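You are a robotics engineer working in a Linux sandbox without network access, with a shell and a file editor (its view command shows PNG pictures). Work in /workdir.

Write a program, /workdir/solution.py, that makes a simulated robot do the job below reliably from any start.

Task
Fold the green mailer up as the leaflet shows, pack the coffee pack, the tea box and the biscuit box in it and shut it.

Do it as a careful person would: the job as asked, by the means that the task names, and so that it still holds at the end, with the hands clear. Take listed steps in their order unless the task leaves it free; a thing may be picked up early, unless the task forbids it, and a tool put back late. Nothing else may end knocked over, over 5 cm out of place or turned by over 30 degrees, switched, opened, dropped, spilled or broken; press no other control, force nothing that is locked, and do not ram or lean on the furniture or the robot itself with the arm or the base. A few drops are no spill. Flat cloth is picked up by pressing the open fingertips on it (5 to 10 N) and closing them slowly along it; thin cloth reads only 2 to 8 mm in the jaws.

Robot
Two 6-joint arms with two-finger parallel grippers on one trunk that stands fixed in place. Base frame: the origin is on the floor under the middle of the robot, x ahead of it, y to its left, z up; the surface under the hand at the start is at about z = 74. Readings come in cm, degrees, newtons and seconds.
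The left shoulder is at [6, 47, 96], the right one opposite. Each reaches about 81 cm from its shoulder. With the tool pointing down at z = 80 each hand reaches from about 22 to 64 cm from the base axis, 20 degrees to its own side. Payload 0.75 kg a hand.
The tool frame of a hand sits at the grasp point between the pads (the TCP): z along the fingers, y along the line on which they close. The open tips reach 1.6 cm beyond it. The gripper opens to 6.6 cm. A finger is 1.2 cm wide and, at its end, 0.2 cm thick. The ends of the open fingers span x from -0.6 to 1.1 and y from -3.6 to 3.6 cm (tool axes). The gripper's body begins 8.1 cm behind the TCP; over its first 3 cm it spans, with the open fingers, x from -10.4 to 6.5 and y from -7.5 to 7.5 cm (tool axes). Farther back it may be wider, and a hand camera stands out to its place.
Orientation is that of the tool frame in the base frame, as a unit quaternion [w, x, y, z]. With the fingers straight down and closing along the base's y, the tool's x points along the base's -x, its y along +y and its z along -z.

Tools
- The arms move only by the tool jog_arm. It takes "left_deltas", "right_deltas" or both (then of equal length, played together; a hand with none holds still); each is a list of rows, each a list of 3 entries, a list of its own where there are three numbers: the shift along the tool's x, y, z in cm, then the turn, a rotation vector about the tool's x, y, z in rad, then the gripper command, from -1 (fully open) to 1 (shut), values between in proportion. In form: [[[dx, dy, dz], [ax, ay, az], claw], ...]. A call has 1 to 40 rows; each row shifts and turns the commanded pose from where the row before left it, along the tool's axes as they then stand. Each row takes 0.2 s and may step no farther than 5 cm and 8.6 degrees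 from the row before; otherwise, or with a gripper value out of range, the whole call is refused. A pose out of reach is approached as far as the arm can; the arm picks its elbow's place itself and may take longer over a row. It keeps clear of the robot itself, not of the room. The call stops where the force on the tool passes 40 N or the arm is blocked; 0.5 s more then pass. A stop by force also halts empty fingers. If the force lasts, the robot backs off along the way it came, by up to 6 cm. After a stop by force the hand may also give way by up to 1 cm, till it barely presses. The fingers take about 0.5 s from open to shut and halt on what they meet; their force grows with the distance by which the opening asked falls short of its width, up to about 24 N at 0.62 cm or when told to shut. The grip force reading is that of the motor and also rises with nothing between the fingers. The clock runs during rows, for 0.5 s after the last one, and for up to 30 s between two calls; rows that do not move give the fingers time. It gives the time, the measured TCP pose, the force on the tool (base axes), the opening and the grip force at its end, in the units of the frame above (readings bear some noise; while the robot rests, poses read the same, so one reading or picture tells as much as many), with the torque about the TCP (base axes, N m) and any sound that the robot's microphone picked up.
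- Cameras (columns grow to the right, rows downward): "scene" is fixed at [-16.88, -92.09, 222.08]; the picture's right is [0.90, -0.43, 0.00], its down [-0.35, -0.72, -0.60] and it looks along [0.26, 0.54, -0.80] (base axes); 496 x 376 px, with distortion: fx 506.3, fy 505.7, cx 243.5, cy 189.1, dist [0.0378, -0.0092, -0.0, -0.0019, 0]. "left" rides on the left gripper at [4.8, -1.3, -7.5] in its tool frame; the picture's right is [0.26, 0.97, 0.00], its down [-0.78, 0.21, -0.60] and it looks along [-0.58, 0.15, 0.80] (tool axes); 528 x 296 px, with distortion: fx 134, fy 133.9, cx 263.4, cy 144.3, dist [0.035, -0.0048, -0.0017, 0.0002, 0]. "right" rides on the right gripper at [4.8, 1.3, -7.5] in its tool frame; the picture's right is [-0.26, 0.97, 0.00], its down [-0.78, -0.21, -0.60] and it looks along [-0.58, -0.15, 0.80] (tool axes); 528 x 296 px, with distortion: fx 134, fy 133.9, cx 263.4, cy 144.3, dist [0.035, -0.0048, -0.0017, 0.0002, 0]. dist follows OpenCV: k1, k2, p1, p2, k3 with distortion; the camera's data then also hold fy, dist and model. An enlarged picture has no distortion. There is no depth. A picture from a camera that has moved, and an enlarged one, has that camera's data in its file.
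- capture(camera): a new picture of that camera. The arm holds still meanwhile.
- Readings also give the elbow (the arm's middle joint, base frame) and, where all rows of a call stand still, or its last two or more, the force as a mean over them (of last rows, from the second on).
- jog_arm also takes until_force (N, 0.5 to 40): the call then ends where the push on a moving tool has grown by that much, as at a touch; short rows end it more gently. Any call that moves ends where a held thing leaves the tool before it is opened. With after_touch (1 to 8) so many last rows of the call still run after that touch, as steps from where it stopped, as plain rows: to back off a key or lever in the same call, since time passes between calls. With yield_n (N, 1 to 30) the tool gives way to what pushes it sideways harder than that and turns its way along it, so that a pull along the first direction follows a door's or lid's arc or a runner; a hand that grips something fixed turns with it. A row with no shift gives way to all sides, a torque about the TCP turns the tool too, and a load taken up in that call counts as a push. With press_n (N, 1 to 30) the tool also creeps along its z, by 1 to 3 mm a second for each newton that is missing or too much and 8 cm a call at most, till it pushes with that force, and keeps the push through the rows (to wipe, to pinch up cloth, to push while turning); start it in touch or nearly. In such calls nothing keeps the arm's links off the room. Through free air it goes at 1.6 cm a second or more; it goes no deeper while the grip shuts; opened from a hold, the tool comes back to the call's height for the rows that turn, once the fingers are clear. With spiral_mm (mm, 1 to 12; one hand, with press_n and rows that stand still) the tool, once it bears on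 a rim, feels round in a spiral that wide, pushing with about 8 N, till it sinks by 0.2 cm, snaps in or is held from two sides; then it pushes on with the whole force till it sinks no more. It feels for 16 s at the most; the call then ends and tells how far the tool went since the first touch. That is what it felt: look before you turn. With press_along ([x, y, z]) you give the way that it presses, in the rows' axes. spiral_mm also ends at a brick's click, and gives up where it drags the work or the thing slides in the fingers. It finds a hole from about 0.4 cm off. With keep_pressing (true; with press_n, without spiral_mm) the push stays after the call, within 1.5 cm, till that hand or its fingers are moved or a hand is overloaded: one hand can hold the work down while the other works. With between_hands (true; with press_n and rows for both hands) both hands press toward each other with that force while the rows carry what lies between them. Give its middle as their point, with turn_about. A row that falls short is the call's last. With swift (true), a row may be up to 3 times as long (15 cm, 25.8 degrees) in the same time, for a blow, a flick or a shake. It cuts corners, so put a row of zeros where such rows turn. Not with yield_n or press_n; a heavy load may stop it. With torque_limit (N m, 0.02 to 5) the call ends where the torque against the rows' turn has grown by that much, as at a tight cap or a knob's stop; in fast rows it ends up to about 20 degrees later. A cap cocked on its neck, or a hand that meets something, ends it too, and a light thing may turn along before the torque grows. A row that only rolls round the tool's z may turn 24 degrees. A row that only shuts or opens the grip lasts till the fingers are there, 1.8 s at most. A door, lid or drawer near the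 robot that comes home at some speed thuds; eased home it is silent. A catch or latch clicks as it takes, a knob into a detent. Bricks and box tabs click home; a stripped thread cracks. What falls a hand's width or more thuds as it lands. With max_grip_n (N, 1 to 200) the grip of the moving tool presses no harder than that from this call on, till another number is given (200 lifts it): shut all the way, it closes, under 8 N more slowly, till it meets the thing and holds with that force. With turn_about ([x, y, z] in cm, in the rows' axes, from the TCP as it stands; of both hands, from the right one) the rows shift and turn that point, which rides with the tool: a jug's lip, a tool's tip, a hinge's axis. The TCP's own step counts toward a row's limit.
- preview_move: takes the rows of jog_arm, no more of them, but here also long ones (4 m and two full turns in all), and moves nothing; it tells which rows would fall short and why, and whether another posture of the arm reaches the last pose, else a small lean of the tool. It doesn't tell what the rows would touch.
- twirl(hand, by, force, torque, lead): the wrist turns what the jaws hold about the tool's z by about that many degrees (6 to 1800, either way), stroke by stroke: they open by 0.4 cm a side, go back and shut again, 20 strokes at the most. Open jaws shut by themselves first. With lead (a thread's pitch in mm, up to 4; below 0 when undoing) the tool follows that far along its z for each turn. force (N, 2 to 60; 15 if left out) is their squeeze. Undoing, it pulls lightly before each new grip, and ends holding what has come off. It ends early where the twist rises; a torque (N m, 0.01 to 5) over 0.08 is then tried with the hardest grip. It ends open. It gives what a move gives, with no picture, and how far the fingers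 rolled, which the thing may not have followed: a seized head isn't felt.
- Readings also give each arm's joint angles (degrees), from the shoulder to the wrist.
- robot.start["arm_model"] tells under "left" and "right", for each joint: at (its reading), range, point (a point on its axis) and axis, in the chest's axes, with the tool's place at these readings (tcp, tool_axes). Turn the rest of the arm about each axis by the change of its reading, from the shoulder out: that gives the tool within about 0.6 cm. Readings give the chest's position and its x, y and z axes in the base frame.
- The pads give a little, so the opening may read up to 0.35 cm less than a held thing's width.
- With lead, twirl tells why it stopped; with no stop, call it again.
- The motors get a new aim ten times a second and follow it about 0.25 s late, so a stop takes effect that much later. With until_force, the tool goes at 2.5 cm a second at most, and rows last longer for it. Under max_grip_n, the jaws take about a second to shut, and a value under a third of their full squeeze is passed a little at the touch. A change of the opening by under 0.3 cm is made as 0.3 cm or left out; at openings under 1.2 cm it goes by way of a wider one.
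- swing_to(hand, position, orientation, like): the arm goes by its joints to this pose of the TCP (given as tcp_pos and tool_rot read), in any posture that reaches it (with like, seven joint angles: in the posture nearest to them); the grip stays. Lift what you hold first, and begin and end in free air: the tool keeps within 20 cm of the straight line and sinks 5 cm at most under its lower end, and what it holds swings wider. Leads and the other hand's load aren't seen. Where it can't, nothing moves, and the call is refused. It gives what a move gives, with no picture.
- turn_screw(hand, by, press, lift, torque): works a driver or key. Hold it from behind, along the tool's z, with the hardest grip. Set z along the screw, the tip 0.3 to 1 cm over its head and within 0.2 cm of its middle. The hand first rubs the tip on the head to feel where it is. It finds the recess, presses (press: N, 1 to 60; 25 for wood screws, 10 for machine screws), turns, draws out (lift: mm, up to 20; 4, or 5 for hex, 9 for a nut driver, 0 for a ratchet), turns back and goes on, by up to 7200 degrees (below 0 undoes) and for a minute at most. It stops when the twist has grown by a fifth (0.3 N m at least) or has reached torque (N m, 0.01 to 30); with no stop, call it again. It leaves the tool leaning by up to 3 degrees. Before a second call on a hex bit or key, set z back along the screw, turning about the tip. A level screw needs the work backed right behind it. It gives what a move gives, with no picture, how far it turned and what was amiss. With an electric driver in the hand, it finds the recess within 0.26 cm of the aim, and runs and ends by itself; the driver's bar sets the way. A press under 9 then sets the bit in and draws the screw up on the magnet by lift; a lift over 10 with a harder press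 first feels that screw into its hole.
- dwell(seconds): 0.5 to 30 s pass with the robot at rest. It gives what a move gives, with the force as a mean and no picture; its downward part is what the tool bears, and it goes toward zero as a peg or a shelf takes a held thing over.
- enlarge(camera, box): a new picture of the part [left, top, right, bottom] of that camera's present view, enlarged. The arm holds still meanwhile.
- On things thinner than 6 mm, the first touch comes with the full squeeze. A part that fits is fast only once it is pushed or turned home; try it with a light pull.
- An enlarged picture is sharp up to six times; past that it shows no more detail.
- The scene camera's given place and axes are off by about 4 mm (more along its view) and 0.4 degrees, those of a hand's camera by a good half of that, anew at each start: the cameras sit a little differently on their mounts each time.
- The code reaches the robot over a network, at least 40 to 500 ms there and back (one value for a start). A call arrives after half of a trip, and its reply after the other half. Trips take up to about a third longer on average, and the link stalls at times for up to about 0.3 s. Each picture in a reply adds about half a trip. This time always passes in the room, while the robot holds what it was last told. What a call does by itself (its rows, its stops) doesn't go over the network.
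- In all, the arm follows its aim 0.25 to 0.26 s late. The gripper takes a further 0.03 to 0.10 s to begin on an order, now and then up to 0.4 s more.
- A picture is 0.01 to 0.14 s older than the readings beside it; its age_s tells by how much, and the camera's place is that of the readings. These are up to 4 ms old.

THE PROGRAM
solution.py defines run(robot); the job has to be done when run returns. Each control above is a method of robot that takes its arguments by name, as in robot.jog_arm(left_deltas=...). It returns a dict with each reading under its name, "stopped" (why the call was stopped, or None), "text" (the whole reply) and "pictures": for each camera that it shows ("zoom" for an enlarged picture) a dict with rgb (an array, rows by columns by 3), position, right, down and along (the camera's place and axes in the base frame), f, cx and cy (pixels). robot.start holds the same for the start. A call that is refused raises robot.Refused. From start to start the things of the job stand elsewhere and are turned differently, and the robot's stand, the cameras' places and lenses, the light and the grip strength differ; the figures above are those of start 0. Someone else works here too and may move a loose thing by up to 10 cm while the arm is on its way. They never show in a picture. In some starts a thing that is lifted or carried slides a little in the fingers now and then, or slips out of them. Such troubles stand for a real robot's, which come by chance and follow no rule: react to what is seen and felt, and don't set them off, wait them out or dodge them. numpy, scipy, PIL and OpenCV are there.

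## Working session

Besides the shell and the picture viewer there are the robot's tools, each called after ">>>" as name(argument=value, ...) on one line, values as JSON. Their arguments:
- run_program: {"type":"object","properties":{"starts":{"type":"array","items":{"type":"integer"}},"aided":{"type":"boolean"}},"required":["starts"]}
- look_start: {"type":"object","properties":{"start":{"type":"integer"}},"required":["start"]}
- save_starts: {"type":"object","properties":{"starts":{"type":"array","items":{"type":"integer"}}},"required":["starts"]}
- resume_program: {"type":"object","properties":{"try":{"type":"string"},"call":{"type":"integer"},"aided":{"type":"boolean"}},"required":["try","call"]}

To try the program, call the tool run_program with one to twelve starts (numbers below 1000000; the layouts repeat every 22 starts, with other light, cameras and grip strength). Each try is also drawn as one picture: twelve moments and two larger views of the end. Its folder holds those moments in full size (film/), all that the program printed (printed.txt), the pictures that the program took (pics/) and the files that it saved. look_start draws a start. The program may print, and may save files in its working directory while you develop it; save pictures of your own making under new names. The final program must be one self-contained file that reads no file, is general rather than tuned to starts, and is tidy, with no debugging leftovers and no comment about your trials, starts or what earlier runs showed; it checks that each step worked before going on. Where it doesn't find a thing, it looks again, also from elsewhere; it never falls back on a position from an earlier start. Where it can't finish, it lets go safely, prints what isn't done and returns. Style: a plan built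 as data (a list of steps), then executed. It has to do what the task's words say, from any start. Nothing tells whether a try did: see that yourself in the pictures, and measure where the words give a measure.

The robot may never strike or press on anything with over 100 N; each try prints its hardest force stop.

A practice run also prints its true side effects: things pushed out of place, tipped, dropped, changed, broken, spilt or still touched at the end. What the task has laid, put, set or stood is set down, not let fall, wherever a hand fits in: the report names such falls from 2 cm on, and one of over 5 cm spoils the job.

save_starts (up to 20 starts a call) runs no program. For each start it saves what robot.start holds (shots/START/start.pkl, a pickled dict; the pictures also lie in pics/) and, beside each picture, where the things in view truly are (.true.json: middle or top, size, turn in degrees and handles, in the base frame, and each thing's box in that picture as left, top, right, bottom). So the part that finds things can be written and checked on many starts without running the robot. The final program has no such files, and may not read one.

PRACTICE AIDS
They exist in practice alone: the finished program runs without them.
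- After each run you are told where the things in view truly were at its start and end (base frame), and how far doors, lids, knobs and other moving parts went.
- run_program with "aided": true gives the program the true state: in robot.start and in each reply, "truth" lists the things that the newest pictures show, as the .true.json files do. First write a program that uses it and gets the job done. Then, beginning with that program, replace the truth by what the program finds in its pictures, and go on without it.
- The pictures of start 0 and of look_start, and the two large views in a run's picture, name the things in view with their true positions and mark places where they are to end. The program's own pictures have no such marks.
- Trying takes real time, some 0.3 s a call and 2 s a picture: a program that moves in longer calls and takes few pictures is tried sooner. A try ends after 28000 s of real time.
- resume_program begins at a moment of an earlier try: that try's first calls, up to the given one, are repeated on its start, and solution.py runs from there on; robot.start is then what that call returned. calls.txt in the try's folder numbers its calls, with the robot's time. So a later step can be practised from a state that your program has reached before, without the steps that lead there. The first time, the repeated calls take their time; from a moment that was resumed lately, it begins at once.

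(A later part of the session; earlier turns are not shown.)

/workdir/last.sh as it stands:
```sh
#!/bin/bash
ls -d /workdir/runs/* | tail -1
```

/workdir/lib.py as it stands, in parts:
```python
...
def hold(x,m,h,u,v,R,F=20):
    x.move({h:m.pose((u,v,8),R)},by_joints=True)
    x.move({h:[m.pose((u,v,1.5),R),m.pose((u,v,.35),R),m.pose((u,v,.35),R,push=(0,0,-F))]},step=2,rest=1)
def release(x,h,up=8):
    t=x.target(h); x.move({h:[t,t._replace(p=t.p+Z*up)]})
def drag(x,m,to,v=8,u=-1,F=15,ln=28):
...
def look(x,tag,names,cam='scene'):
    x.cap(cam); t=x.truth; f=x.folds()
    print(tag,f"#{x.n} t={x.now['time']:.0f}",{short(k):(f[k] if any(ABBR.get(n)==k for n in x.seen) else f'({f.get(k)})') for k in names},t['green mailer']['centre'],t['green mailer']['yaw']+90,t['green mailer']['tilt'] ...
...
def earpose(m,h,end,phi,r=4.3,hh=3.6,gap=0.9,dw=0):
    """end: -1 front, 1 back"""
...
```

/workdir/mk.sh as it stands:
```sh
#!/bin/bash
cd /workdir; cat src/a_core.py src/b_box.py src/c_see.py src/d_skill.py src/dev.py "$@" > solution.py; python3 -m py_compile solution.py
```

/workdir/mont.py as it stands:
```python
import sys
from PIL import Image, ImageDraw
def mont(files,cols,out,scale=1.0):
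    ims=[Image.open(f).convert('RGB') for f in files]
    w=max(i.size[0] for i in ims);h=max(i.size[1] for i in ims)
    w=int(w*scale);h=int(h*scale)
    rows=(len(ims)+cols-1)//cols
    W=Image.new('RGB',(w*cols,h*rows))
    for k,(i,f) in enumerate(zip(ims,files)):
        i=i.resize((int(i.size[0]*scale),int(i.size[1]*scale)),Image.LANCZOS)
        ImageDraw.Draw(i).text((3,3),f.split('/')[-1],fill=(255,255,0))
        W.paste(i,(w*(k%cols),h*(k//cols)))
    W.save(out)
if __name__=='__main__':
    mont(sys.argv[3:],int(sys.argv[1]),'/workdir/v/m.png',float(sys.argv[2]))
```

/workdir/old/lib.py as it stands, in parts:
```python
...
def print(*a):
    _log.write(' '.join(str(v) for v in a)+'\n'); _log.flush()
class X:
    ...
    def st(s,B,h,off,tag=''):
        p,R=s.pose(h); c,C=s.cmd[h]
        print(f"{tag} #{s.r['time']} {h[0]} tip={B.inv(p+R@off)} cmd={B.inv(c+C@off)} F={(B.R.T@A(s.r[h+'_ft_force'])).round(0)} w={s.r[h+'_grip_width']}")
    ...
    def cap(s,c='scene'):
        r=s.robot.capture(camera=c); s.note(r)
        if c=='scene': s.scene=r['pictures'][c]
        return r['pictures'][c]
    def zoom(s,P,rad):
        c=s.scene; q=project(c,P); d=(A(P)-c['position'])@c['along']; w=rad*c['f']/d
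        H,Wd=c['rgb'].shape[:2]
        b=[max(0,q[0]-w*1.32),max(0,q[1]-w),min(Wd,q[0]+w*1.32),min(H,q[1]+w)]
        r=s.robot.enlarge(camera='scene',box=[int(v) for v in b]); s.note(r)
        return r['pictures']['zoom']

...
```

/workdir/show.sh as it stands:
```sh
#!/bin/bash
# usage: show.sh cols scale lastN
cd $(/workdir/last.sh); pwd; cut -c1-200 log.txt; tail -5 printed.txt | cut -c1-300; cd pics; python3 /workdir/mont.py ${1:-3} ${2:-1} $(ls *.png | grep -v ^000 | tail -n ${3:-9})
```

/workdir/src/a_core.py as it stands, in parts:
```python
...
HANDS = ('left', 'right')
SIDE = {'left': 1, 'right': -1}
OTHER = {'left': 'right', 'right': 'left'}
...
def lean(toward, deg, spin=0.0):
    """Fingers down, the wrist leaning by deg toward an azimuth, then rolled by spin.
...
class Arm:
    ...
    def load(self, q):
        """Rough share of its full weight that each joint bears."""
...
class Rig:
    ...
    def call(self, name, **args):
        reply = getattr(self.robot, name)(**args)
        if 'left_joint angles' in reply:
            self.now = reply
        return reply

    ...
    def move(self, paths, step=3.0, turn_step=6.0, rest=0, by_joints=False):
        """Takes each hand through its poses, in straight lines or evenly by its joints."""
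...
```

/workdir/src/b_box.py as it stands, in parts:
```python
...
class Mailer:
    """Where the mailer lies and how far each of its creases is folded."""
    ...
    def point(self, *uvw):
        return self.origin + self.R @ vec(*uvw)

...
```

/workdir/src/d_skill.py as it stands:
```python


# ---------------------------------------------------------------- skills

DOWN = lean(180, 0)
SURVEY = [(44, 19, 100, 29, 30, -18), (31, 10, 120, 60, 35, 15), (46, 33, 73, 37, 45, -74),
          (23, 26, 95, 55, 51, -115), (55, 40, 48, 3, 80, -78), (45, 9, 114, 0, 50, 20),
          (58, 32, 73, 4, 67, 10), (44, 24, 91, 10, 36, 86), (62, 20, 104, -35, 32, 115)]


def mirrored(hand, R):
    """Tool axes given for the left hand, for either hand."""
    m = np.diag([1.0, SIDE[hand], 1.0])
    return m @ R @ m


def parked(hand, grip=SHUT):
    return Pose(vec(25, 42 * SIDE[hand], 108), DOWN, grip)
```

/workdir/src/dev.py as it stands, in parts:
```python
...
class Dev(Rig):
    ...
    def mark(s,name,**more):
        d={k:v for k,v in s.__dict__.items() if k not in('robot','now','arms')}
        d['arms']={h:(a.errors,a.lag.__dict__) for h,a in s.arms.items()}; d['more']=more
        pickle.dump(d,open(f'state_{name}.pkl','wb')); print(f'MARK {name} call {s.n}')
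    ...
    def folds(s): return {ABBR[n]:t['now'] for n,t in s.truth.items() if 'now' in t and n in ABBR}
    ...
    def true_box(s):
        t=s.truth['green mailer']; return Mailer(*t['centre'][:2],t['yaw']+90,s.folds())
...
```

```bash
cd /workdir && cat src/c_see.py plan.py e.py env.py viz.py
```

```text
# ---------------------------------------------------------------- pictures

class View:
    """A picture with the place and axes (right, down, along) of its camera."""

    def __init__(self, picture, arm=None, q=None):
        self.rgb = np.asarray(picture['rgb'], np.float32)
        self.focus = vec(picture['f'], picture.get('fy', picture['f']))
        self.centre = vec(picture['cx'], picture['cy'])
        self.dist = np.zeros(5) if picture.get('dist') is None else np.array(picture['dist'], float)
        self.given = (np.array(picture['position'], float),
                      np.column_stack([picture[k] for k in ('right', 'down', 'along')]).astype(float))
        self.arm, self.q = arm, q
        self.camera = self.given
        if arm:
            p, R = arm.read_pose(q)
            self.mount = R.T @ (self.given[0] - p), R.T @ self.given[1]
            self.camera = self.on_hand(arm.errors)

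    def on_hand(self, errors):
        """The camera's true place and axes, for given errors of the arm that bears it."""
        p, R = self.arm.true_pose(self.q, errors)
        return p + R @ (self.mount[0] + errors[14:17]), R @ turn_by(errors[11:14]) @ self.mount[1]

    def nudged(self, by):
        return self.camera[0] + by[:3], turn_by(by[3:]) @ self.camera[1]

    def project(self, points, camera=None):
        origin, axes = camera or self.camera
        d = (points - origin) @ axes
        depth = np.maximum(d[..., 2], 1e-3)
        x, y = d[..., 0] / depth, d[..., 1] / depth
        k1, k2, p1, p2, k3 = self.dist
        r2 = np.minimum(x * x + y * y, 6.0)
        s = 1 + r2 * (k1 + r2 * (k2 + r2 * k3))
        bent = np.stack([x * s + 2 * p1 * x * y + p2 * (r2 + 2 * x * x),
                         y * s + p1 * (r2 + 2 * y * y) + 2 * p2 * x * y], -1)
        return bent * self.focus + self.centre

    def colours(self, pixels):
        """Colours at pixel positions; black outside the picture."""
        at = [pixels[..., 1], pixels[..., 0]]
        return np.stack([map_coordinates(self.rgb[..., c], at, order=1) for c in range(3)], -1)


def is_green(rgb):
    return rgb[..., 1] - np.maximum(rgb[..., 0], rgb[..., 2]) > 0.11 * (rgb[..., 1] + 12)


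def panel_edges(spacing=0.5):
    """Points along the panels' outlines: panel number, place and outward direction in the blank."""
    samples = []
    for i, panel in enumerate(PANELS.values()):
        middle = panel.outline.mean(0)
        for a, b in zip(panel.outline, np.roll(panel.outline, -1, 0)):
            out = unit([b[1] - a[1], a[0] - b[0]])
            out *= np.sign(out @ (a - middle))
            count = max(1, int(np.linalg.norm(b - a) / spacing))
            samples += [(i, *(a + (b - a) * t), *out) for t in (np.arange(count) + 0.5) / count]
    samples = np.array(samples)
    flat = np.zeros((len(samples), 1))
    return samples[:, 0].astype(int), np.hstack([samples[:, 1:3], flat]), np.hstack([samples[:, 3:], flat])


EDGE_PANEL, EDGE_AT, EDGE_OUT = panel_edges()
HULLS = [ConvexHull(panel.outline).equations for panel in PANELS.values()]
Match = namedtuple('Match', 'panel at pixel normal')


def placed(frames, panel, at):
    """Points of the flat blank, carried along by their panels."""
    turns, shifts = map(np.array, zip(*frames.values()))
    return np.einsum('nij,nj->ni', turns[panel], at) + shifts[panel]


def first_hit(frames, origin, rays):
    """Along each ray, the number of the first panel that it meets (-1: none) and how far it is."""
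    which, far = np.full(len(rays), -1), np.full(len(rays), np.inf)
    for i, ((R, t), hull) in enumerate(zip(frames.values(), HULLS)):
        o, d = (origin - t) @ R, rays @ R
        s = (CARD / 2 - o[2]) / np.where(np.abs(d[:, 2]) < 1e-9, 1e-9, d[:, 2])
        meets = ((o[:2] + s[:, None] * d[:, :2]) @ hull[:, :2].T + hull[:, 2]).max(1) < 0.1
        meets &= (s > 0) & (s < far)
        which[meets], far[meets] = i, s[meets]
    return which, far


def silhouette(view, mailer, camera):
    """The edge points that stand out against the room: panel, place, pixel and outward normal."""
    frames, origin = mailer.frames(), camera[0]
    middle = EDGE_AT + Z * CARD / 2
    points = placed(frames, EDGE_PANEL, middle)
    out, along, up = (placed(frames, EDGE_PANEL, middle + d) - points for d in (EDGE_OUT, np.cross(EDGE_OUT, Z), Z))
    rays = points - origin
    far = np.linalg.norm(rays, axis=1, keepdims=True)
    beside = np.cross(along, rays)
    beside *= np.sign((beside * out).sum(1, keepdims=True)) / np.linalg.norm(beside, axis=1, keepdims=True)
    free = rays @ camera[1][:, 2] > 0.4 * far[:, 0]
    for gap in (0.25, 0.25 + 2.5 * far / view.focus[0]):
        free &= first_hit(frames, origin, rays + beside * gap)[0] < 0
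    face = np.sign((beside * up).sum(1, keepdims=True)) * CARD / 2
    points, at = (points + face * up)[free], (middle + face * Z)[free]
    pixel = view.project(points, camera)
    run = view.project(points + 0.05 * along[free], camera) - pixel
    normal = run[:, ::-1] * (1, -1) / (np.linalg.norm(run, axis=1, keepdims=True) + 1e-9)
    normal *= np.sign(((view.project(points + 0.05 * beside[free], camera) - pixel) * normal).sum(1, keepdims=True))
    return Match(EDGE_PANEL[free], at, pixel, normal)


def match_edges(view, mailer, reach, camera=None):
    """Finds where the green ends within so many pixels of the mailer's silhouette."""
    guess = silhouette(view, mailer, camera or view.camera)
    steps = np.arange(-reach - 3, reach + 3.01, 0.5)
    colours = view.colours(guess.pixel[:, None] + steps[None, :, None] * guess.normal[:, None])
    found, offsets = [], []
    for i, (g, c) in enumerate(zip(is_green(colours), colours)):
        ends = [k for k in np.flatnonzero(g[:-1] & ~g[1:]) if 6 <= k < len(g) - 7
                and g[k - 5:k].all() and not g[k + 2:k + 7].any() and c[k + 6].sum() > 1.25 * c[k - 5].sum()]
        if ends:
            k = min(ends, key=lambda k: abs(steps[k]))
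            rise = c[k + 6] - c[k - 5]
            share = np.clip((c[k - 5:k + 7] - c[k - 5]) @ rise / (rise @ rise), 0, 1)
            found.append(i)
            offsets.append(steps[k + 6] - 0.5 * (share.sum() - 0.5))
    panel, at, pixel, normal = (a[np.array(found, int)] for a in guess)
    return Match(panel, at, pixel + normal * np.reshape(offsets, (-1, 1)), normal)


def misfit(view, frames, match, camera=None):
    return ((view.project(placed(frames, match.panel, match.at), camera) - match.pixel) * match.normal).sum(1)


def tamed(errors, scale):
    """Errors with the weight of the large ones cut down."""
    return np.sign(errors) * scale * np.sqrt(np.log1p((errors / scale) ** 2))


def find_blank(views):
    """Searches the table for the flat blank; gives it with the share of it that shows green."""
    cell = 0.5
    xs, ys = np.arange(-20, 100, cell), np.arange(-65, 65, cell)
    grid = np.stack(np.meshgrid(xs, ys, [TABLE + CARD], indexing='ij'), -1)[:, :, 0]
    evidence = np.zeros(grid.shape[:2], np.float32)
    for view in views:
        rgb = view.colours(view.project(grid))
        evidence += np.where(is_green(rgb), 1.0, np.where(rgb.sum(-1) > 330, -1.0, 0.0))
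    evidence, best = np.clip(evidence, -1, 1), (-np.inf, None)
    for yaw in range(-180, 180, 3):
        shape = np.zeros((129, 129), np.float32)
        for panel in PANELS.values():
            cells = panel.outline @ turn(Z, yaw)[:2, :2].T / cell + 64
            cv2.fillPoly(shape, [np.round(cells[:, ::-1]).astype(np.int32)], 1.0)
        area = shape.sum()
        shape -= 0.6 * (cv2.dilate(shape, np.ones((9, 9))) - shape)
        score = cv2.matchTemplate(evidence, shape, cv2.TM_CCORR) / area
        i, j = np.unravel_index(score.argmax(), score.shape)
        if score[i, j] > best[0]:
            best = score[i, j], Mailer(xs[i + 64], ys[j + 64], yaw)
    return best[1], best[0]


def calibrate(arms, views, mailer):
    """Fits both arms' errors and the blank's place to pictures of the flat blank."""
    def unpack(x):
        return Mailer(*x[:3]), {h: x[3 + 17 * i:20 + 17 * i] for i, h in enumerate(HANDS)}

    def residuals(x):
        m, errors = unpack(x)
        frames = m.frames()
        edges = [misfit(v, frames, match, v.on_hand(errors[v.arm.name])) for v, match in zip(views, matches)]
        return np.concatenate([tamed(0.5 * np.concatenate(edges), scale), (x[:3] - mailer.place) / 3] + [errors[h] / Arm.SPREAD for h in HANDS])

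    x = np.concatenate([mailer.place] + [arms[h].errors for h in HANDS])
    for reach, scale in ((18, 3.0), (12, 1.5), (6, 0.7), (3, 0.4), (2, 0.3)):
        m, errors = unpack(x)
        matches = [match_edges(v, m, reach, v.on_hand(errors[v.arm.name])) for v in views]
        x = least_squares(residuals, x, method='lm', max_nfev=8 * len(x), xtol=1e-4, ftol=1e-4).x
    m, errors = unpack(x)
    for h in HANDS:
        arms[h].errors = errors[h]
    for v in views:
        v.camera = v.on_hand(v.arm.errors)
    return m, [misfit(v, m.frames(), match) for v, match in zip(views, matches)]


def fit_mailer(views, mailer, loose=None, spread=(1.0, 1.0, 3.0), reaches=(12, 7, 4, 2)):
    """Fits the mailer's place, and the folds named in loose (name: spread), to pictures."""
    loose = loose or {}
    start = np.r_[mailer.place, [mailer.folds[n] for n in loose]]
    spread = np.r_[spread, list(loose.values())]

    def unpack(x):
        return Mailer(*x[:3], {**mailer.folds, **dict(zip(loose, x[3:]))})

    def residuals(x):
        frames = unpack(x).frames()
        edges = np.concatenate([misfit(v, frames, match) for v, match in zip(views, matches)])
        return np.r_[tamed(0.5 * edges, reach / 6), (x - start) / spread]

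    x = start
    for reach in reaches:
        matches = [match_edges(v, unpack(x), reach) for v in views]
        x = least_squares(residuals, x, method='lm', xtol=1e-4, ftol=1e-4).x
    return unpack(x)
exec(open('/workdir/viz.py').read()); exec(open('/workdir/lib.py').read())
_h={}
def cloud(h,g):
    k=(h,round(g,2))
    if k not in _h:
        P=hand_parts(h,g); pts=[];lab=[]
        for n,v in P.items():
            c=surf(v,0.6 if n.startswith('f') else 1.1); pts.append(c); lab+=[n]*len(c)
        _h[k]=np.vstack(pts),np.array(lab)
    return _h[k]
def pdist(frames,pts,names):
    o={}
    for (n,(R,t)),H in zip(frames.items(),HULLS):
        if n not in names: continue
        l=(pts-t)@R; e=np.maximum((l[:,:2]@H[:,:2].T+H[:,2]).max(1),0); o[n]=np.hypot(e,l[:,2]-.15)-.15
    return o
def clear(m,h,P,touch=(),other=None,tiprad=2.0,frames=None,near=None):
    """min clearance; finger points within tiprad of the tip are ignored for the panels in touch"""
    q=ARMS[h].joints_for(P.p,P.R,near)
    if q is None: return -9,'reach',None
    c,lab=cloud(h,P.grip); pts=P.p+c@P.R.T; frames=frames or m.frames()
    fin=np.char.startswith(lab,'f'); tip=c[:,2]>1.6-tiprad
    best=(9,'')
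    names=[n for n in PANELS if abs(frames[n][0][2,2])<0.9999]
    for n,d in pdist(frames,pts,names).items():
        if n in touch: d=np.where(fin,9,d)
        else: d=np.where(tip,d+1,d)
        i=d.argmin()
        if d[i]<best[0]: best=(d[i],lab[i]+'-'+short(n))
    for d,n in ((np.where(fin,9,pts[:,2]-74.3),'table'),(np.linalg.norm(np.maximum(0,np.stack([pts[:,0]-17.2,pts[:,2]-84.2],1)),axis=1)-2.5,'plate'),((62+(pts[:,2]-74)*.68-pts[:,0])*.83-1,'leaflet')):
        i=d.argmin()
        if d[i]<best[0]: best=(d[i],lab[i]+'-'+n)
    if other is not None:
        d=other.query(pts,distance_upper_bound=8)[0]-1.5; i=d.argmin()
        if d[i]<best[0]: best=(d[i],lab[i]+'-other')
    a=ARMS[h]; mg=np.minimum(q-a.LOW,a.HIGH-q).min()/5
    if mg<best[0]: best=(mg,'joint')
    if abs(q[4])/6<best[0]: best=(abs(q[4])/6,'singular')
    return best[0],best[1],q
def tree(h,P): c,_=cloud(h,P.grip); return cKDTree(P.p+c@P.R.T)
def tilt(tu,tv,roll):
    """wrist displaced toward (tu,tv) degrees; roll = azimuth to which the block points when upright"""
    return turn_by([-tv,tu,0])@turn(Z,roll)@DOWN
def scan(keys,h,grip=SHUT,finger=0,rolls=range(-180,180,30),tus=range(-48,49,12),tvs=range(-48,49,12),cap=2.5,top=6,other=None):
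    """keys: list of (m,tip,touch); best constant-roll paths"""
    T=[(a,b) for a in tus for b in tvs if np.hypot(a,b)<=58]; T=np.array(T,float); out=[]
    D=np.linalg.norm(T[:,None]-T[None],axis=2)
    FR=[k[0].frames() for k in keys]
    for roll in rolls:
        S=[[clear(m,h,m.pose(tip,tilt(a,b,roll),grip,finger),touch,other,frames=fr) for a,b in T] for (m,tip,touch),fr in zip(keys,FR)]
        C=np.array([[(cap-min(s[0],cap))**2*10 for s in r] for r in S])+0.002*np.linalg.norm(T,axis=1)
        acc=C[0]; back=[]
        for c in C[1:]:
            M=acc[None]+0.004*D**2; back.append(M.argmin(1)); acc=M.min(1)+c
        i=acc.argmin(); path=[i]
        for b in back[::-1]: path.append(b[path[-1]])
        path=path[::-1]
        out.append((acc.min(),roll,[(tuple(T[i].astype(int).tolist()),round(float(S[k][i][0]),1),S[k][i][1]) for k,i in enumerate(path)]))
    for o in sorted(out,key=lambda o:o[0])[:top]: print(f'{o[0]:.1f} roll',o[1],' '.join(f'{t}{c}{w if c<cap else ""}' for t,c,w in o[2]))
def trace(h,items,other=None,tag=''):
    """items: (label,m,Pose,touch)"""
    q=None;o=[];Q=[]
    for l,m,P,touch in items:
        c,w,q1=clear(m,h,P,touch,other,near=q)
        o.append(f'{l}:{c:.1f}'+(w if c<2.5 else ''))
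        if q1 is not None: q=q1; Q.append(q)
    Q=np.array(Q); print(tag,' '.join(o)); print('   q',Q.min(0).round(),Q.max(0).round(),'step',np.abs(np.diff(Q,axis=0)).max(0).round())
def scan2(keys,h,grip=SHUT,finger=0,rolls=range(-180,180,30),tus=range(-36,37,12),tvs=range(-54,19,9),cap=2.5,top=4,other=None):
    T=np.array([(a,b,r) for a in tus for b in tvs for r in rolls if np.hypot(a,b)<=60],float)
    S=[];Q=[];C=[]
    for m,tip,touch in keys:
        fr=m.frames(); s=[clear(m,h,m.pose(tip,tilt(*t),grip,finger),touch,other,frames=fr) for t in T]; S.append(s)
        Q.append(np.array([e[2] if e[2] is not None else np.full(6,999.) for e in s])); C.append(np.array([(cap-min(e[0],cap))**2*10 for e in s]))
    acc=C[0]; back=[]
    for k in range(1,len(keys)):
        D=((Q[k][:,None,3:]-Q[k-1][None,:,3:])**2).sum(2); M=acc[None]+0.002*D; back.append(M.argmin(1)); acc=M.min(1)+C[k]
    done=[]
    for i in acc.argsort():
        if T[i][2] in done: continue
        done.append(T[i][2]); path=[i]
        for b in back[::-1]: path.append(b[path[-1]])
        print(f'{acc[i]:.1f}',' '.join(f'{tuple(T[j].astype(int).tolist())}{S[k][j][0]:.1f}{S[k][j][1] if S[k][j][0]<cap else ""}' for k,j in enumerate(path[::-1])))
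        if len(done)>=top: break
def main(x):
    print(x.robot.start['time'], list(x.robot.start['pictures']))
    for i in range(4):
        for c in ('scene','left','right'): x.cap(c)
        print(x.now['time'],{k:v for k,v in x.folds().items() if k in('back wall','lid','right wing')}, 'green mailer back wall' in x.seen)
        x.call('dwell',seconds=8)
import sys
exec(''.join(open('/workdir/src/'+f).read() for f in ('a_core.py','b_box.py','c_see.py','d_skill.py','dev.py')).replace("_log=open('log.txt','w')","_log=sys.stdout"))
from PIL import Image
exec(open('/workdir/env.py').read())
A=lambda *a: np.array(a,float)
ARMS={h:Arm(h) for h in HANDS}
from scipy.spatial import ConvexHull,cKDTree
from PIL import Image
import itertools
def boxpts(x,y,z): return np.array(list(itertools.product(x,y,z)),float)
def hand_parts(h,g):
    w=3.3*(1-g)/2; P={}
    for s in (1,-1):
        f=np.vstack([boxpts((-0.4,0.8),(w,w+0.2),(1.6,)),boxpts((-2.3,1.6),(w+0.1,w+2.55),(-3.5,)),boxpts((-2.9,2.6),(w+0.1,w+2.6),(-5,)),boxpts((-2,2),(w+.1,w+2.3),(-8.1,))])
        f[:,1]*=s; P['fing+' if s>0 else 'fing-']=f
    P['rail']=np.vstack([boxpts((-1.8,1.8),(-7.5,7.5),(-8.1,-10.3)),boxpts((-3.6,3.3),(-3,3),(-8.6,-10.3))])
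    c=-1.3*SIDE[h]
    P['cam']=boxpts((3,6.5),(c-1.2,c+1.2),(-7.3,-9.7))
    P['body']=boxpts((-3.6,2.2),(-2.5,2.5),(-10.3,-13.5))
    P['d405']=np.vstack([boxpts((-10.4,),(-2.2,2.2),(-8.4,)),boxpts((-11.4,),(-2.2,2.2),(-10.6,)),boxpts((-6.5,),(-2.2,2.2),(-10.3,-13)),boxpts((-3.6,),(-1.5,1.5),(-11.5,-13.2))])
    P['wrist']=boxpts((-2.6,2.6),(-2.6,2.6),(-13.5,-22))
    return P
def surf(pts,d=0.4):
    H=ConvexHull(pts); o=[]
    for t in H.simplices:
        a,b,c=pts[t]; n=int(max(np.linalg.norm(a-b),np.linalg.norm(a-c),np.linalg.norm(b-c))/d)+1
        i,j=np.meshgrid(range(n+1),range(n+1)); m=i+j<=n
        o.append(a+np.outer(i[m]/n,b-a)+np.outer(j[m]/n,c-a))
    o=np.vstack(o); _,k=np.unique(np.round(o/(d*0.6)),axis=0,return_index=True); return o[k]
_c={}
def hand_cloud(h,p,R,g):
    key=(h,round(g,2))
    if key not in _c: _c[key]={n:surf(v,0.25 if n.startswith('f') else 0.45) for n,v in hand_parts(h,g).items()}
    C={n:p+v@R.T for n,v in _c[key].items()}
    k=ARMS[h].joints_for(p,R)
    if k is not None:
        E,W=ARMS[h].links(k)[:2]; d=unit(W-E); y=unit(np.cross(d,Z)); F=np.column_stack([np.cross(y,d),y,d])
        if 'fa' not in _c: _c['fa']=surf(np.vstack([boxpts((-3,3),(-3.2,3.2),(-11,2)),boxpts((-1.8,1.8),(-1.8,1.8),(-30,))]),0.8)
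        C['forearm']=W+_c['fa']@F.T
    return C,k
_pp={}
def panel_cloud(B,ang):
    T=B.but(ang).frames(); C={}
    for n,(par,piv,ax,poly) in PANELS.items():
        if n not in _pp:
            po=np.array(poly,np.float32); lo=po.min(0); hi=po.max(0)
            g=[(u,v,0.15) for u in np.linspace(lo[0],hi[0],int((hi[0]-lo[0])/.25)+2) for v in np.linspace(lo[1],hi[1],int((hi[1]-lo[1])/.25)+2) if cv2.pointPolygonTest(po,(float(u),float(v)),True)>-0.02]
            _pp[n]=np.array(g)
        R,t=T[n]; C[n]=_pp[n]@R.T+t
    return C
def check(B,ang,left=None,right=None,lim=1.5,tag='',out=True):
    PC=panel_cloud(B,ang); trees={n:cKDTree(v) for n,v in PC.items()}
    H={}; msg=[]
    for h,t in (('left',left),('right',right)):
        if t is None: continue
        C,k=hand_cloud(h,*t[:3]); H[h]=C
        msg.append(f"{h[0]}:q={k.round(0) if k is not None else 'UNREACH'}")
        for n,c in C.items():
            if c[:,2].min()-74<lim and not n.startswith('f'): msg.append(f"{h[0]}.{n}-table {c[:,2].min()-74:.1f}")
            d=np.linalg.norm(np.maximum(0,np.stack([c[:,0]-17.2,c[:,2]-84.2],1)),axis=1).min()
            if d<lim: msg.append(f"{h[0]}.{n}-PLATE {d:.1f}")
            d=((62+ (c[:,2]-74)*0.68-c[:,0])*0.83).min()
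            if d<lim+1: msg.append(f"{h[0]}.{n}-LEAFLET {d:.1f}")
            for m,tr in trees.items():
                d=tr.query(c,distance_upper_bound=lim+0.2)[0].min()-0.15
                if d<lim: msg.append(f"{h[0]}.{n}-{short(m)} {d:.1f}")
    if len(H)==2:
        best=(99,)
        for n,c in H['left'].items():
            tr=cKDTree(c)
            for m,e in H['right'].items():
                d=tr.query(e[::2],distance_upper_bound=12)[0].min()
                if d<best[0]: best=(round(float(d),1),n,m)
        msg.append(f"HH {best}")
    if out: print(tag,'; '.join(msg))
    return PC,H
def draw(B,ang,left=None,right=None,views=((-90,0),(0,0),(180,90)),S=9,cen=None,size=(520,400),tag=''):
    PC,H=check(B,ang,left,right,out=False)
    pts=[];col=[]
    rs=np.random.RandomState(1)
    for n,c in PC.items(): pts.append(c); col.append(np.tile(A(40,140,70)+rs.uniform(-35,60,3),(len(c),1)))
    for h,C in H.items():
        for n,c in C.items(): pts.append(c); col.append(np.tile((A(200,70,70) if h=='right' else A(70,90,210))+rs.uniform(-45,45),(len(c),1)))
    pl=np.array([(17,y,z) for y in np.arange(-40,40,.5) for z in np.arange(79,84.1,.5)]); pts.append(pl); col.append(np.tile(A(90,90,90),(len(pl),1)))
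    pts=np.vstack(pts);col=np.vstack(col).clip(0,255); ims=[]
    cen=B.point(0,0,9) if cen is None else cen
    for az,el in views:
        d=A(np.cos(np.radians(az))*np.cos(np.radians(el)),np.sin(np.radians(az))*np.cos(np.radians(el)),np.sin(np.radians(el)))
        r=A(-np.sin(np.radians(az)),np.cos(np.radians(az)),0); u=np.cross(d,r)
        q=pts-cen; x=(q@r*S+size[0]/2).astype(int); y=(size[1]/2-q@u*S).astype(int); z=q@d; o=np.argsort(z)
        im=np.full((size[1],size[0],3),255,np.uint8); dep=np.full(im.shape[:2],-99.)
        for dx in range(3):
            for dy in range(3):
                xx=x[o]+dx-1;yy=y[o]+dy-1;m=(xx>=0)&(xx<size[0])&(yy>=0)&(yy<size[1])
                zz=z[o][m]; k=zz>dep[yy[m],xx[m]]
                im[yy[m][k],xx[m][k]]=col[o][m][k]; dep[yy[m][k],xx[m][k]]=zz[k]
        cv2.putText(im,f'{tag} az{az} el{el}',(3,12),0,0.4,(0,0,0)); ims.append(im)
    return np.hstack(ims)
def save(ims): Image.fromarray(np.vstack(ims)).save('/workdir/v/a.png')
```

View /workdir/start0/pics/000_scene.png

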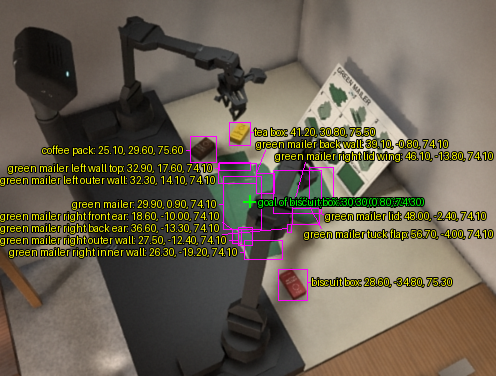

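```bash
cd /workdir && cat > e.py <<'EOF'
EARS=['left back ear','right back ear','left front ear','right front ear','front wall','back wall','lid']
def ear(x,m,h,end,top=152,wait=10):
    o=OTHER[h]; name=h+(' front ear' if end<0 else ' back ear')
    a=m.folds[name]
    x.move({h:earpose(m,h,end,a-18,dw=7)},by_joints=True)
    x.move({h:[earpose(m,h,end,a-18)]+[earpose(m,h,end,p) for p in np.arange(a-8,90,10)]},step=1.5,rest=1); x.st(m,h)
    look(x,name+' 90',EARS,h)
    x.move({h:[earpose(m,h,end,p) for p in np.linspace(95,top,7)]},step=1.5,rest=1); x.st(m,h)
    x.call('dwell',seconds=wait)
    look(x,name+' top',EARS,h); x.cap()
    x.move({h:[earpose(m,h,end,p) for p in np.linspace(top-10,80,7)]+[earpose(m,h,end,80,dw=7)]},step=1.5,rest=1); x.st(m,h)
    look(x,name+' rest',EARS,h)
def main(x):
    m=Mailer(*x.load('/workdir/runs/026_start5/state_fw.pkl')['m'],x.folds())
    look(x,'start',EARS)
    m=x.true_box(); print(m.place)
    m=drag(x,m,(44,-1,0),v=13.5,F=8)
    x.move({h:parked(h) for h in HANDS},by_joints=True)
    look(x,'dragged',EARS); m=x.true_box(); print(m.place)
    x.mark('drag2',m=m.place)
    for h in HANDS:
        o=OTHER[h]
        hold(x,m,o,0,SIDE[o]*14,lean(90*SIDE[o],35),F=15)
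        for end in (1,-1):
            ear(x,m,h,end); m=x.true_box()
        release(x,o)
        x.move({h:parked(h) for h in HANDS},by_joints=True)
        look(x,'side done',EARS); m=x.true_box(); x.zoom(m.point(0,0,3),16)
        x.mark('ears'+h,m=m.place)
EOF
./mk.sh lib.py e.py
```

```text
(no output)
```

>>> resume_program(try="026_start5", call=127, aided=true)

```text
start 5: the program ran to its end; ended at 409 s after 55 calls; force stops 0; side effects: none; picture: runs/028_start5/film.png
truly, at the start (base frame, cm): green mailer middle [28.8, 5.4, 74.1], turned -80.0 degrees; coffee pack middle [33.4, 35.1, 75.6], turned -163.0 degrees; green mailer inside top [29.2, 5.5, 74.3], turned -80.0 degrees; tea box middle [45.6, 30.5, 75.5], turned -164.0 degrees; biscuit box middle [27.5, -37.1, 75.3], turned -123.0 degrees; green mailer right outer wall middle [31.1, -7.9, 74.1], turned to 0.0 degrees (shut 90.0, open 0.0); green mailer right back ear middle [40.0, -5.6, 74.1], turned to 0.0 degrees (shut 90.0, open 0.0); green mailer right wall top middle [31.7, -11.3, 74.1], turned to 0.0 degrees (shut 90.0, open 0.0); green mailer right inner wall middle [32.3, -14.7, 74.1], turned to 0.0 degrees (shut 90.0, open 0.0); green mailer right front ear middle [22.0, -8.7, 74.1], turned to -0.0 degrees (shut 90.0, open 0.0); green mailer back wall middle [38.0, 7.0, 74.1], turned to -0.0 degrees (shut 90.0, open 0.0); green mailer right lid wing middle [49.1, -2.8, 74.1], turned to 0.0 degrees (shut 90.0, open 0.0); green mailer front wall middle [19.7, 3.9, 74.1], turned to 0.0 degrees (shut 90.0, open 0.0); green mailer left back ear middle [35.7, 19.5, 74.1], turned to 0.0 degrees (shut 90.0, open 0.0); green mailer lid middle [47.0, 8.5,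 74.1], turned to -0.0 degrees (shut 90.0, open 0.0); green mailer left inner wall middle [25.4, 25.5, 74.1], turned to 0.0 degrees (shut 90.0, open 0.0)
truly, at the end (base frame, cm): green mailer middle [44.1, -1.3, 74.2], turned -88.0 degrees; coffee pack middle [33.4, 35.1, 75.6], turned -163.0 degrees; green mailer inside top [44.5, -1.3, 74.3], turned -88.0 degrees; tea box middle [45.6, 30.5, 75.5], turned -164.0 degrees; biscuit box middle [27.5, -37.1, 75.3], turned -123.0 degrees; green mailer right inner wall middle [44.7, -21.7, 74.2], turned to -0.0 degrees (shut 90.0, open 0.0)
truly, parts that move: green mailer right outer wall turns from 90 (shut) to 0 (open) degrees: 0 at the start, -0.1 to 0.5 on the way, 0 at the end; green mailer right back ear turns from 90 (shut) to 0 (open) degrees: 0 at the start, -1.5 to 0 on the way, -1.5 at the end; green mailer right wall top turns from 90 (shut) to 0 (open) degrees: 0 at the start, 0 to 0.9 on the way, 0.8 at the end; green mailer right inner wall turns from 90 (shut) to 0 (open) degrees: 0 at the start, 0 to 0 on the way, -0 at the end; green mailer right front ear turns from 90 (shut) to 0 (open) degrees: -0 at the start, -0 to 152 on the way, 90.7 at the end; green mailer back wall turns from 90 (shut) to 0 (open) degrees: -0 at the start, -0 to 71.5 on the way, 58.1 at the end; green mailer right lid wing turns from 90 (shut) to 0 (open) degrees: 0 at the start, 0 to 21.9 on the way, 16.3 at the end; green mailer front wall turns from 90 (shut) to 0 (open) degrees: 0 at the start, 0 to 125.9 on the way, 66.2 at the end
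```

```bash
cd /workdir && ./show.sh 4 0.8 24
```

```text
/workdir/runs/028_start5
start #128 t=262 {'LBE': -0.9, 'RBE': '(-0.9)', 'LFE': 0.9, 'RFE': 0.1, 'FW': 74.3, 'BW': 71.5, 'LID': 0.1} [44.2, -3.5, 74.2] 7.0 0
[44.2 -3.5  7. ]
 #130 l tip=[-1.31 13.61  0.45] goal=[-1.   13.5   0.35] F=[-2.  4. 14.] w=0.0
 #130 r tip=[ -0.92 -13.67   0.45] goal=[ -1.   -13.5    0.35] F=[ 1. -2. 12.] w=0.0
 #131 l tip=[-1.28 13.18  0.46] goal=[-1.   13.5   0.35] F=[-8. -0. 11.] w=0.0
 #131 r tip=[ -0.53 -13.89   0.53] goal=[ -1.   -13.5    0.35] F=[7. 1. 3.] w=0.0
dragged #134 t=276 {'LBE': '(-0.9)', 'RBE': '(-0.9)', 'LFE': '(0.9)', 'RFE': 0.1, 'FW': '(74.1)', 'BW': '(71.5)', 'LID': '(0.1)'} [44.3, -1.3, 74.2] 1.0 0
[44.3 -1.3  1. ]
MARK drag2 call 134
 #138 l tip=[ 3.42 11.66  4.87] goal=[ 3.4  11.55  4.87] F=[ 1.  3. -3.] w=0.0
left back ear 90 #139 t=295 {'LBE': 62.8, 'RBE': -0.9, 'LFE': 0.9, 'RFE': 0.1, 'FW': '(74.1)', 'BW': '(71.5)', 'LID': '(0.2)'} [44.1, -1.2, 74.2] 2.0 1
 #140 l tip=[4.61 6.59 4.44] goal=[4.62 6.63 4.46] F=[-5.  6.  4.] w=0.0
left back ear top #142 t=308 {'LBE': 136.1, 'RBE': -0.9, 'LFE': '(0.9)', 'RFE': 0.1, 'FW': '(74.1)', 'BW': 64.6, 'LID': 0.2} [44.1, -1.2, 74.2] 2.0 0
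 #144 l tip=[ 3.48 11.79 11.84] goal=[ 3.42 11.63 11.86] F=[ 0. -1. -2.] w=0.0
left back ear rest #145 t=311 {'LBE': 80.6, 'RBE': -0.9, 'LFE': 0.9, 'RFE': 0.1, 'FW': '(74.1)', 'BW': '(64.6)', 'LID': '(0.2)'} [44.1, -1.2, 74.2] 2.0 0
 #147 l tip=[-3.06 11.59  4.71] goal=[-3.14 11.42  4.75] F=[-7.  8.  1.] w=0.0
left front ear 90 #148 t=319 {'LBE': 80.6, 'RBE': -0.9, 'LFE': 72.7, 'RFE': 0.1, 'FW': 82.2, 'BW': '(64.6)', 'LID': '(0.2)'} [44.1, -1.2, 74.2] 2.0 1
 #149 l tip=[-4.44  6.63  4.36] goal=[-4.43  6.63  4.38] F=[-5.  8.  1.] w=0.0
left front ear top #151 t=332 {'LBE': 80.5, 'RBE': -0.9, 'LFE': 145.1, 'RFE': 0.1, 'FW': 69.0, 'BW': 64.6, 'LID': '(0.2)'} [44.1, -1.2, 74.1] 2.0 0
 #153 l tip=[-3.2  11.65 11.62] goal=[-3.21 11.63 11.73] F=[-1. -0. -4.] w=0.0
left front ear rest #154 t=336 {'LBE': 80.5, 'RBE': -0.9, 'LFE': 85.7, 'RFE': 0.1, 'FW': '(69.0)', 'BW': '(64.6)', 'LID': '(0.2)'} [44.1, -1.2, 74.1] 2.0 0
side done #157 t=343 {'LBE': '(80.5)', 'RBE': '(-0.9)', 'LFE': '(85.7)', 'RFE': 0.1, 'FW': '(69.0)', 'BW': '(64.6)', 'LID': '(0.2)'} [44.1, -1.2, 74.1] 2.0 0
MARK earsleft call 158
 #162 r tip=[  3.95 -11.64   5.14] goal=[  3.98 -11.55   5.16] F=[ 4.  2. -6.] w=0.0
right back ear 90 #163 t=359 {'LBE': 80.5, 'RBE': -1.5, 'LFE': 85.7, 'RFE': 0.1, 'FW': '(65.9)', 'BW': '(64.6)', 'LID': '(0.3)'} [44.1, -1.3, 74.1] 2.0 0
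 #164 r tip=[ 5.17 -6.73  4.59] goal=[ 5.15 -6.63  4.61] F=[-6. -5.  3.] w=0.0
right back ear top #166 t=372 {'LBE': 80.5, 'RBE': -1.5, 'LFE': 85.7, 'RFE': '(0.1)', 'FW': '(65.9)', 'BW': 57.7, 'LID': -0.0} [44.1, -1.3, 74.1] 2.0 0
 #168 r tip=[  4.17 -11.65  12.04] goal=[  4.01 -11.63  12.15] F=[-2. -0. -4.] w=0.0
right back ear rest #169 t=376 {'LBE': 80.5, 'RBE': -1.5, 'LFE': 85.7, 'RFE': 0.1, 'FW': '(65.9)', 'BW': '(57.8)', 'LID': -0.0} [44.1, -1.3, 74.1] 2.0 0
 #171 r tip=[ -3.83 -11.84   5.1 ] goal=[ -3.84 -11.48   5.12] F=[-7. -7.  1.] w=0.0
right front ear 90 #172 t=384 {'LBE': 80.5, 'RBE': -1.5, 'LFE': 85.7, 'RFE': 77.0, 'FW': 90.5, 'BW': '(57.8)', 'LID': '(-0.0)'} [44.1, -1.3, 74.7] 2.0 3
 #173 r tip=[-4.98 -6.77  4.63] goal=[-5.05 -6.63  4.58] F=[-6. -7.  2.] w=0.0
right front ear top #175 t=397 {'LBE': 80.4, 'RBE': -1.5, 'LFE': 85.7, 'RFE': 152.0, 'FW': 67.3, 'BW': 58.1, 'LID': '(-0.0)'} [44.1, -1.3, 74.1] 2.0 0
 #177 r tip=[ -4.09 -11.69  12.04] goal=[ -3.9  -11.63  12.1 ] F=[-0. -1. -4.] w=0.0
right front ear rest #178 t=401 {'LBE': 80.4, 'RBE': -1.5, 'LFE': 85.7, 'RFE': 90.7, 'FW': 66.2, 'BW': '(58.1)', 'LID': '(-0.0)'} [44.1, -1.3, 74.1] 2.0 0
side done #181 t=408 {'LBE': '(80.4)', 'RBE': '(-1.5)', 'LFE': '(85.7)', 'RFE': '(90.7)', 'FW': '(66.2)', 'BW': '(58.1)', 'LID': '(-0.0)'} [44.1, -1.3, 74.2] 2.0 0
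MARK earsright call 182
```

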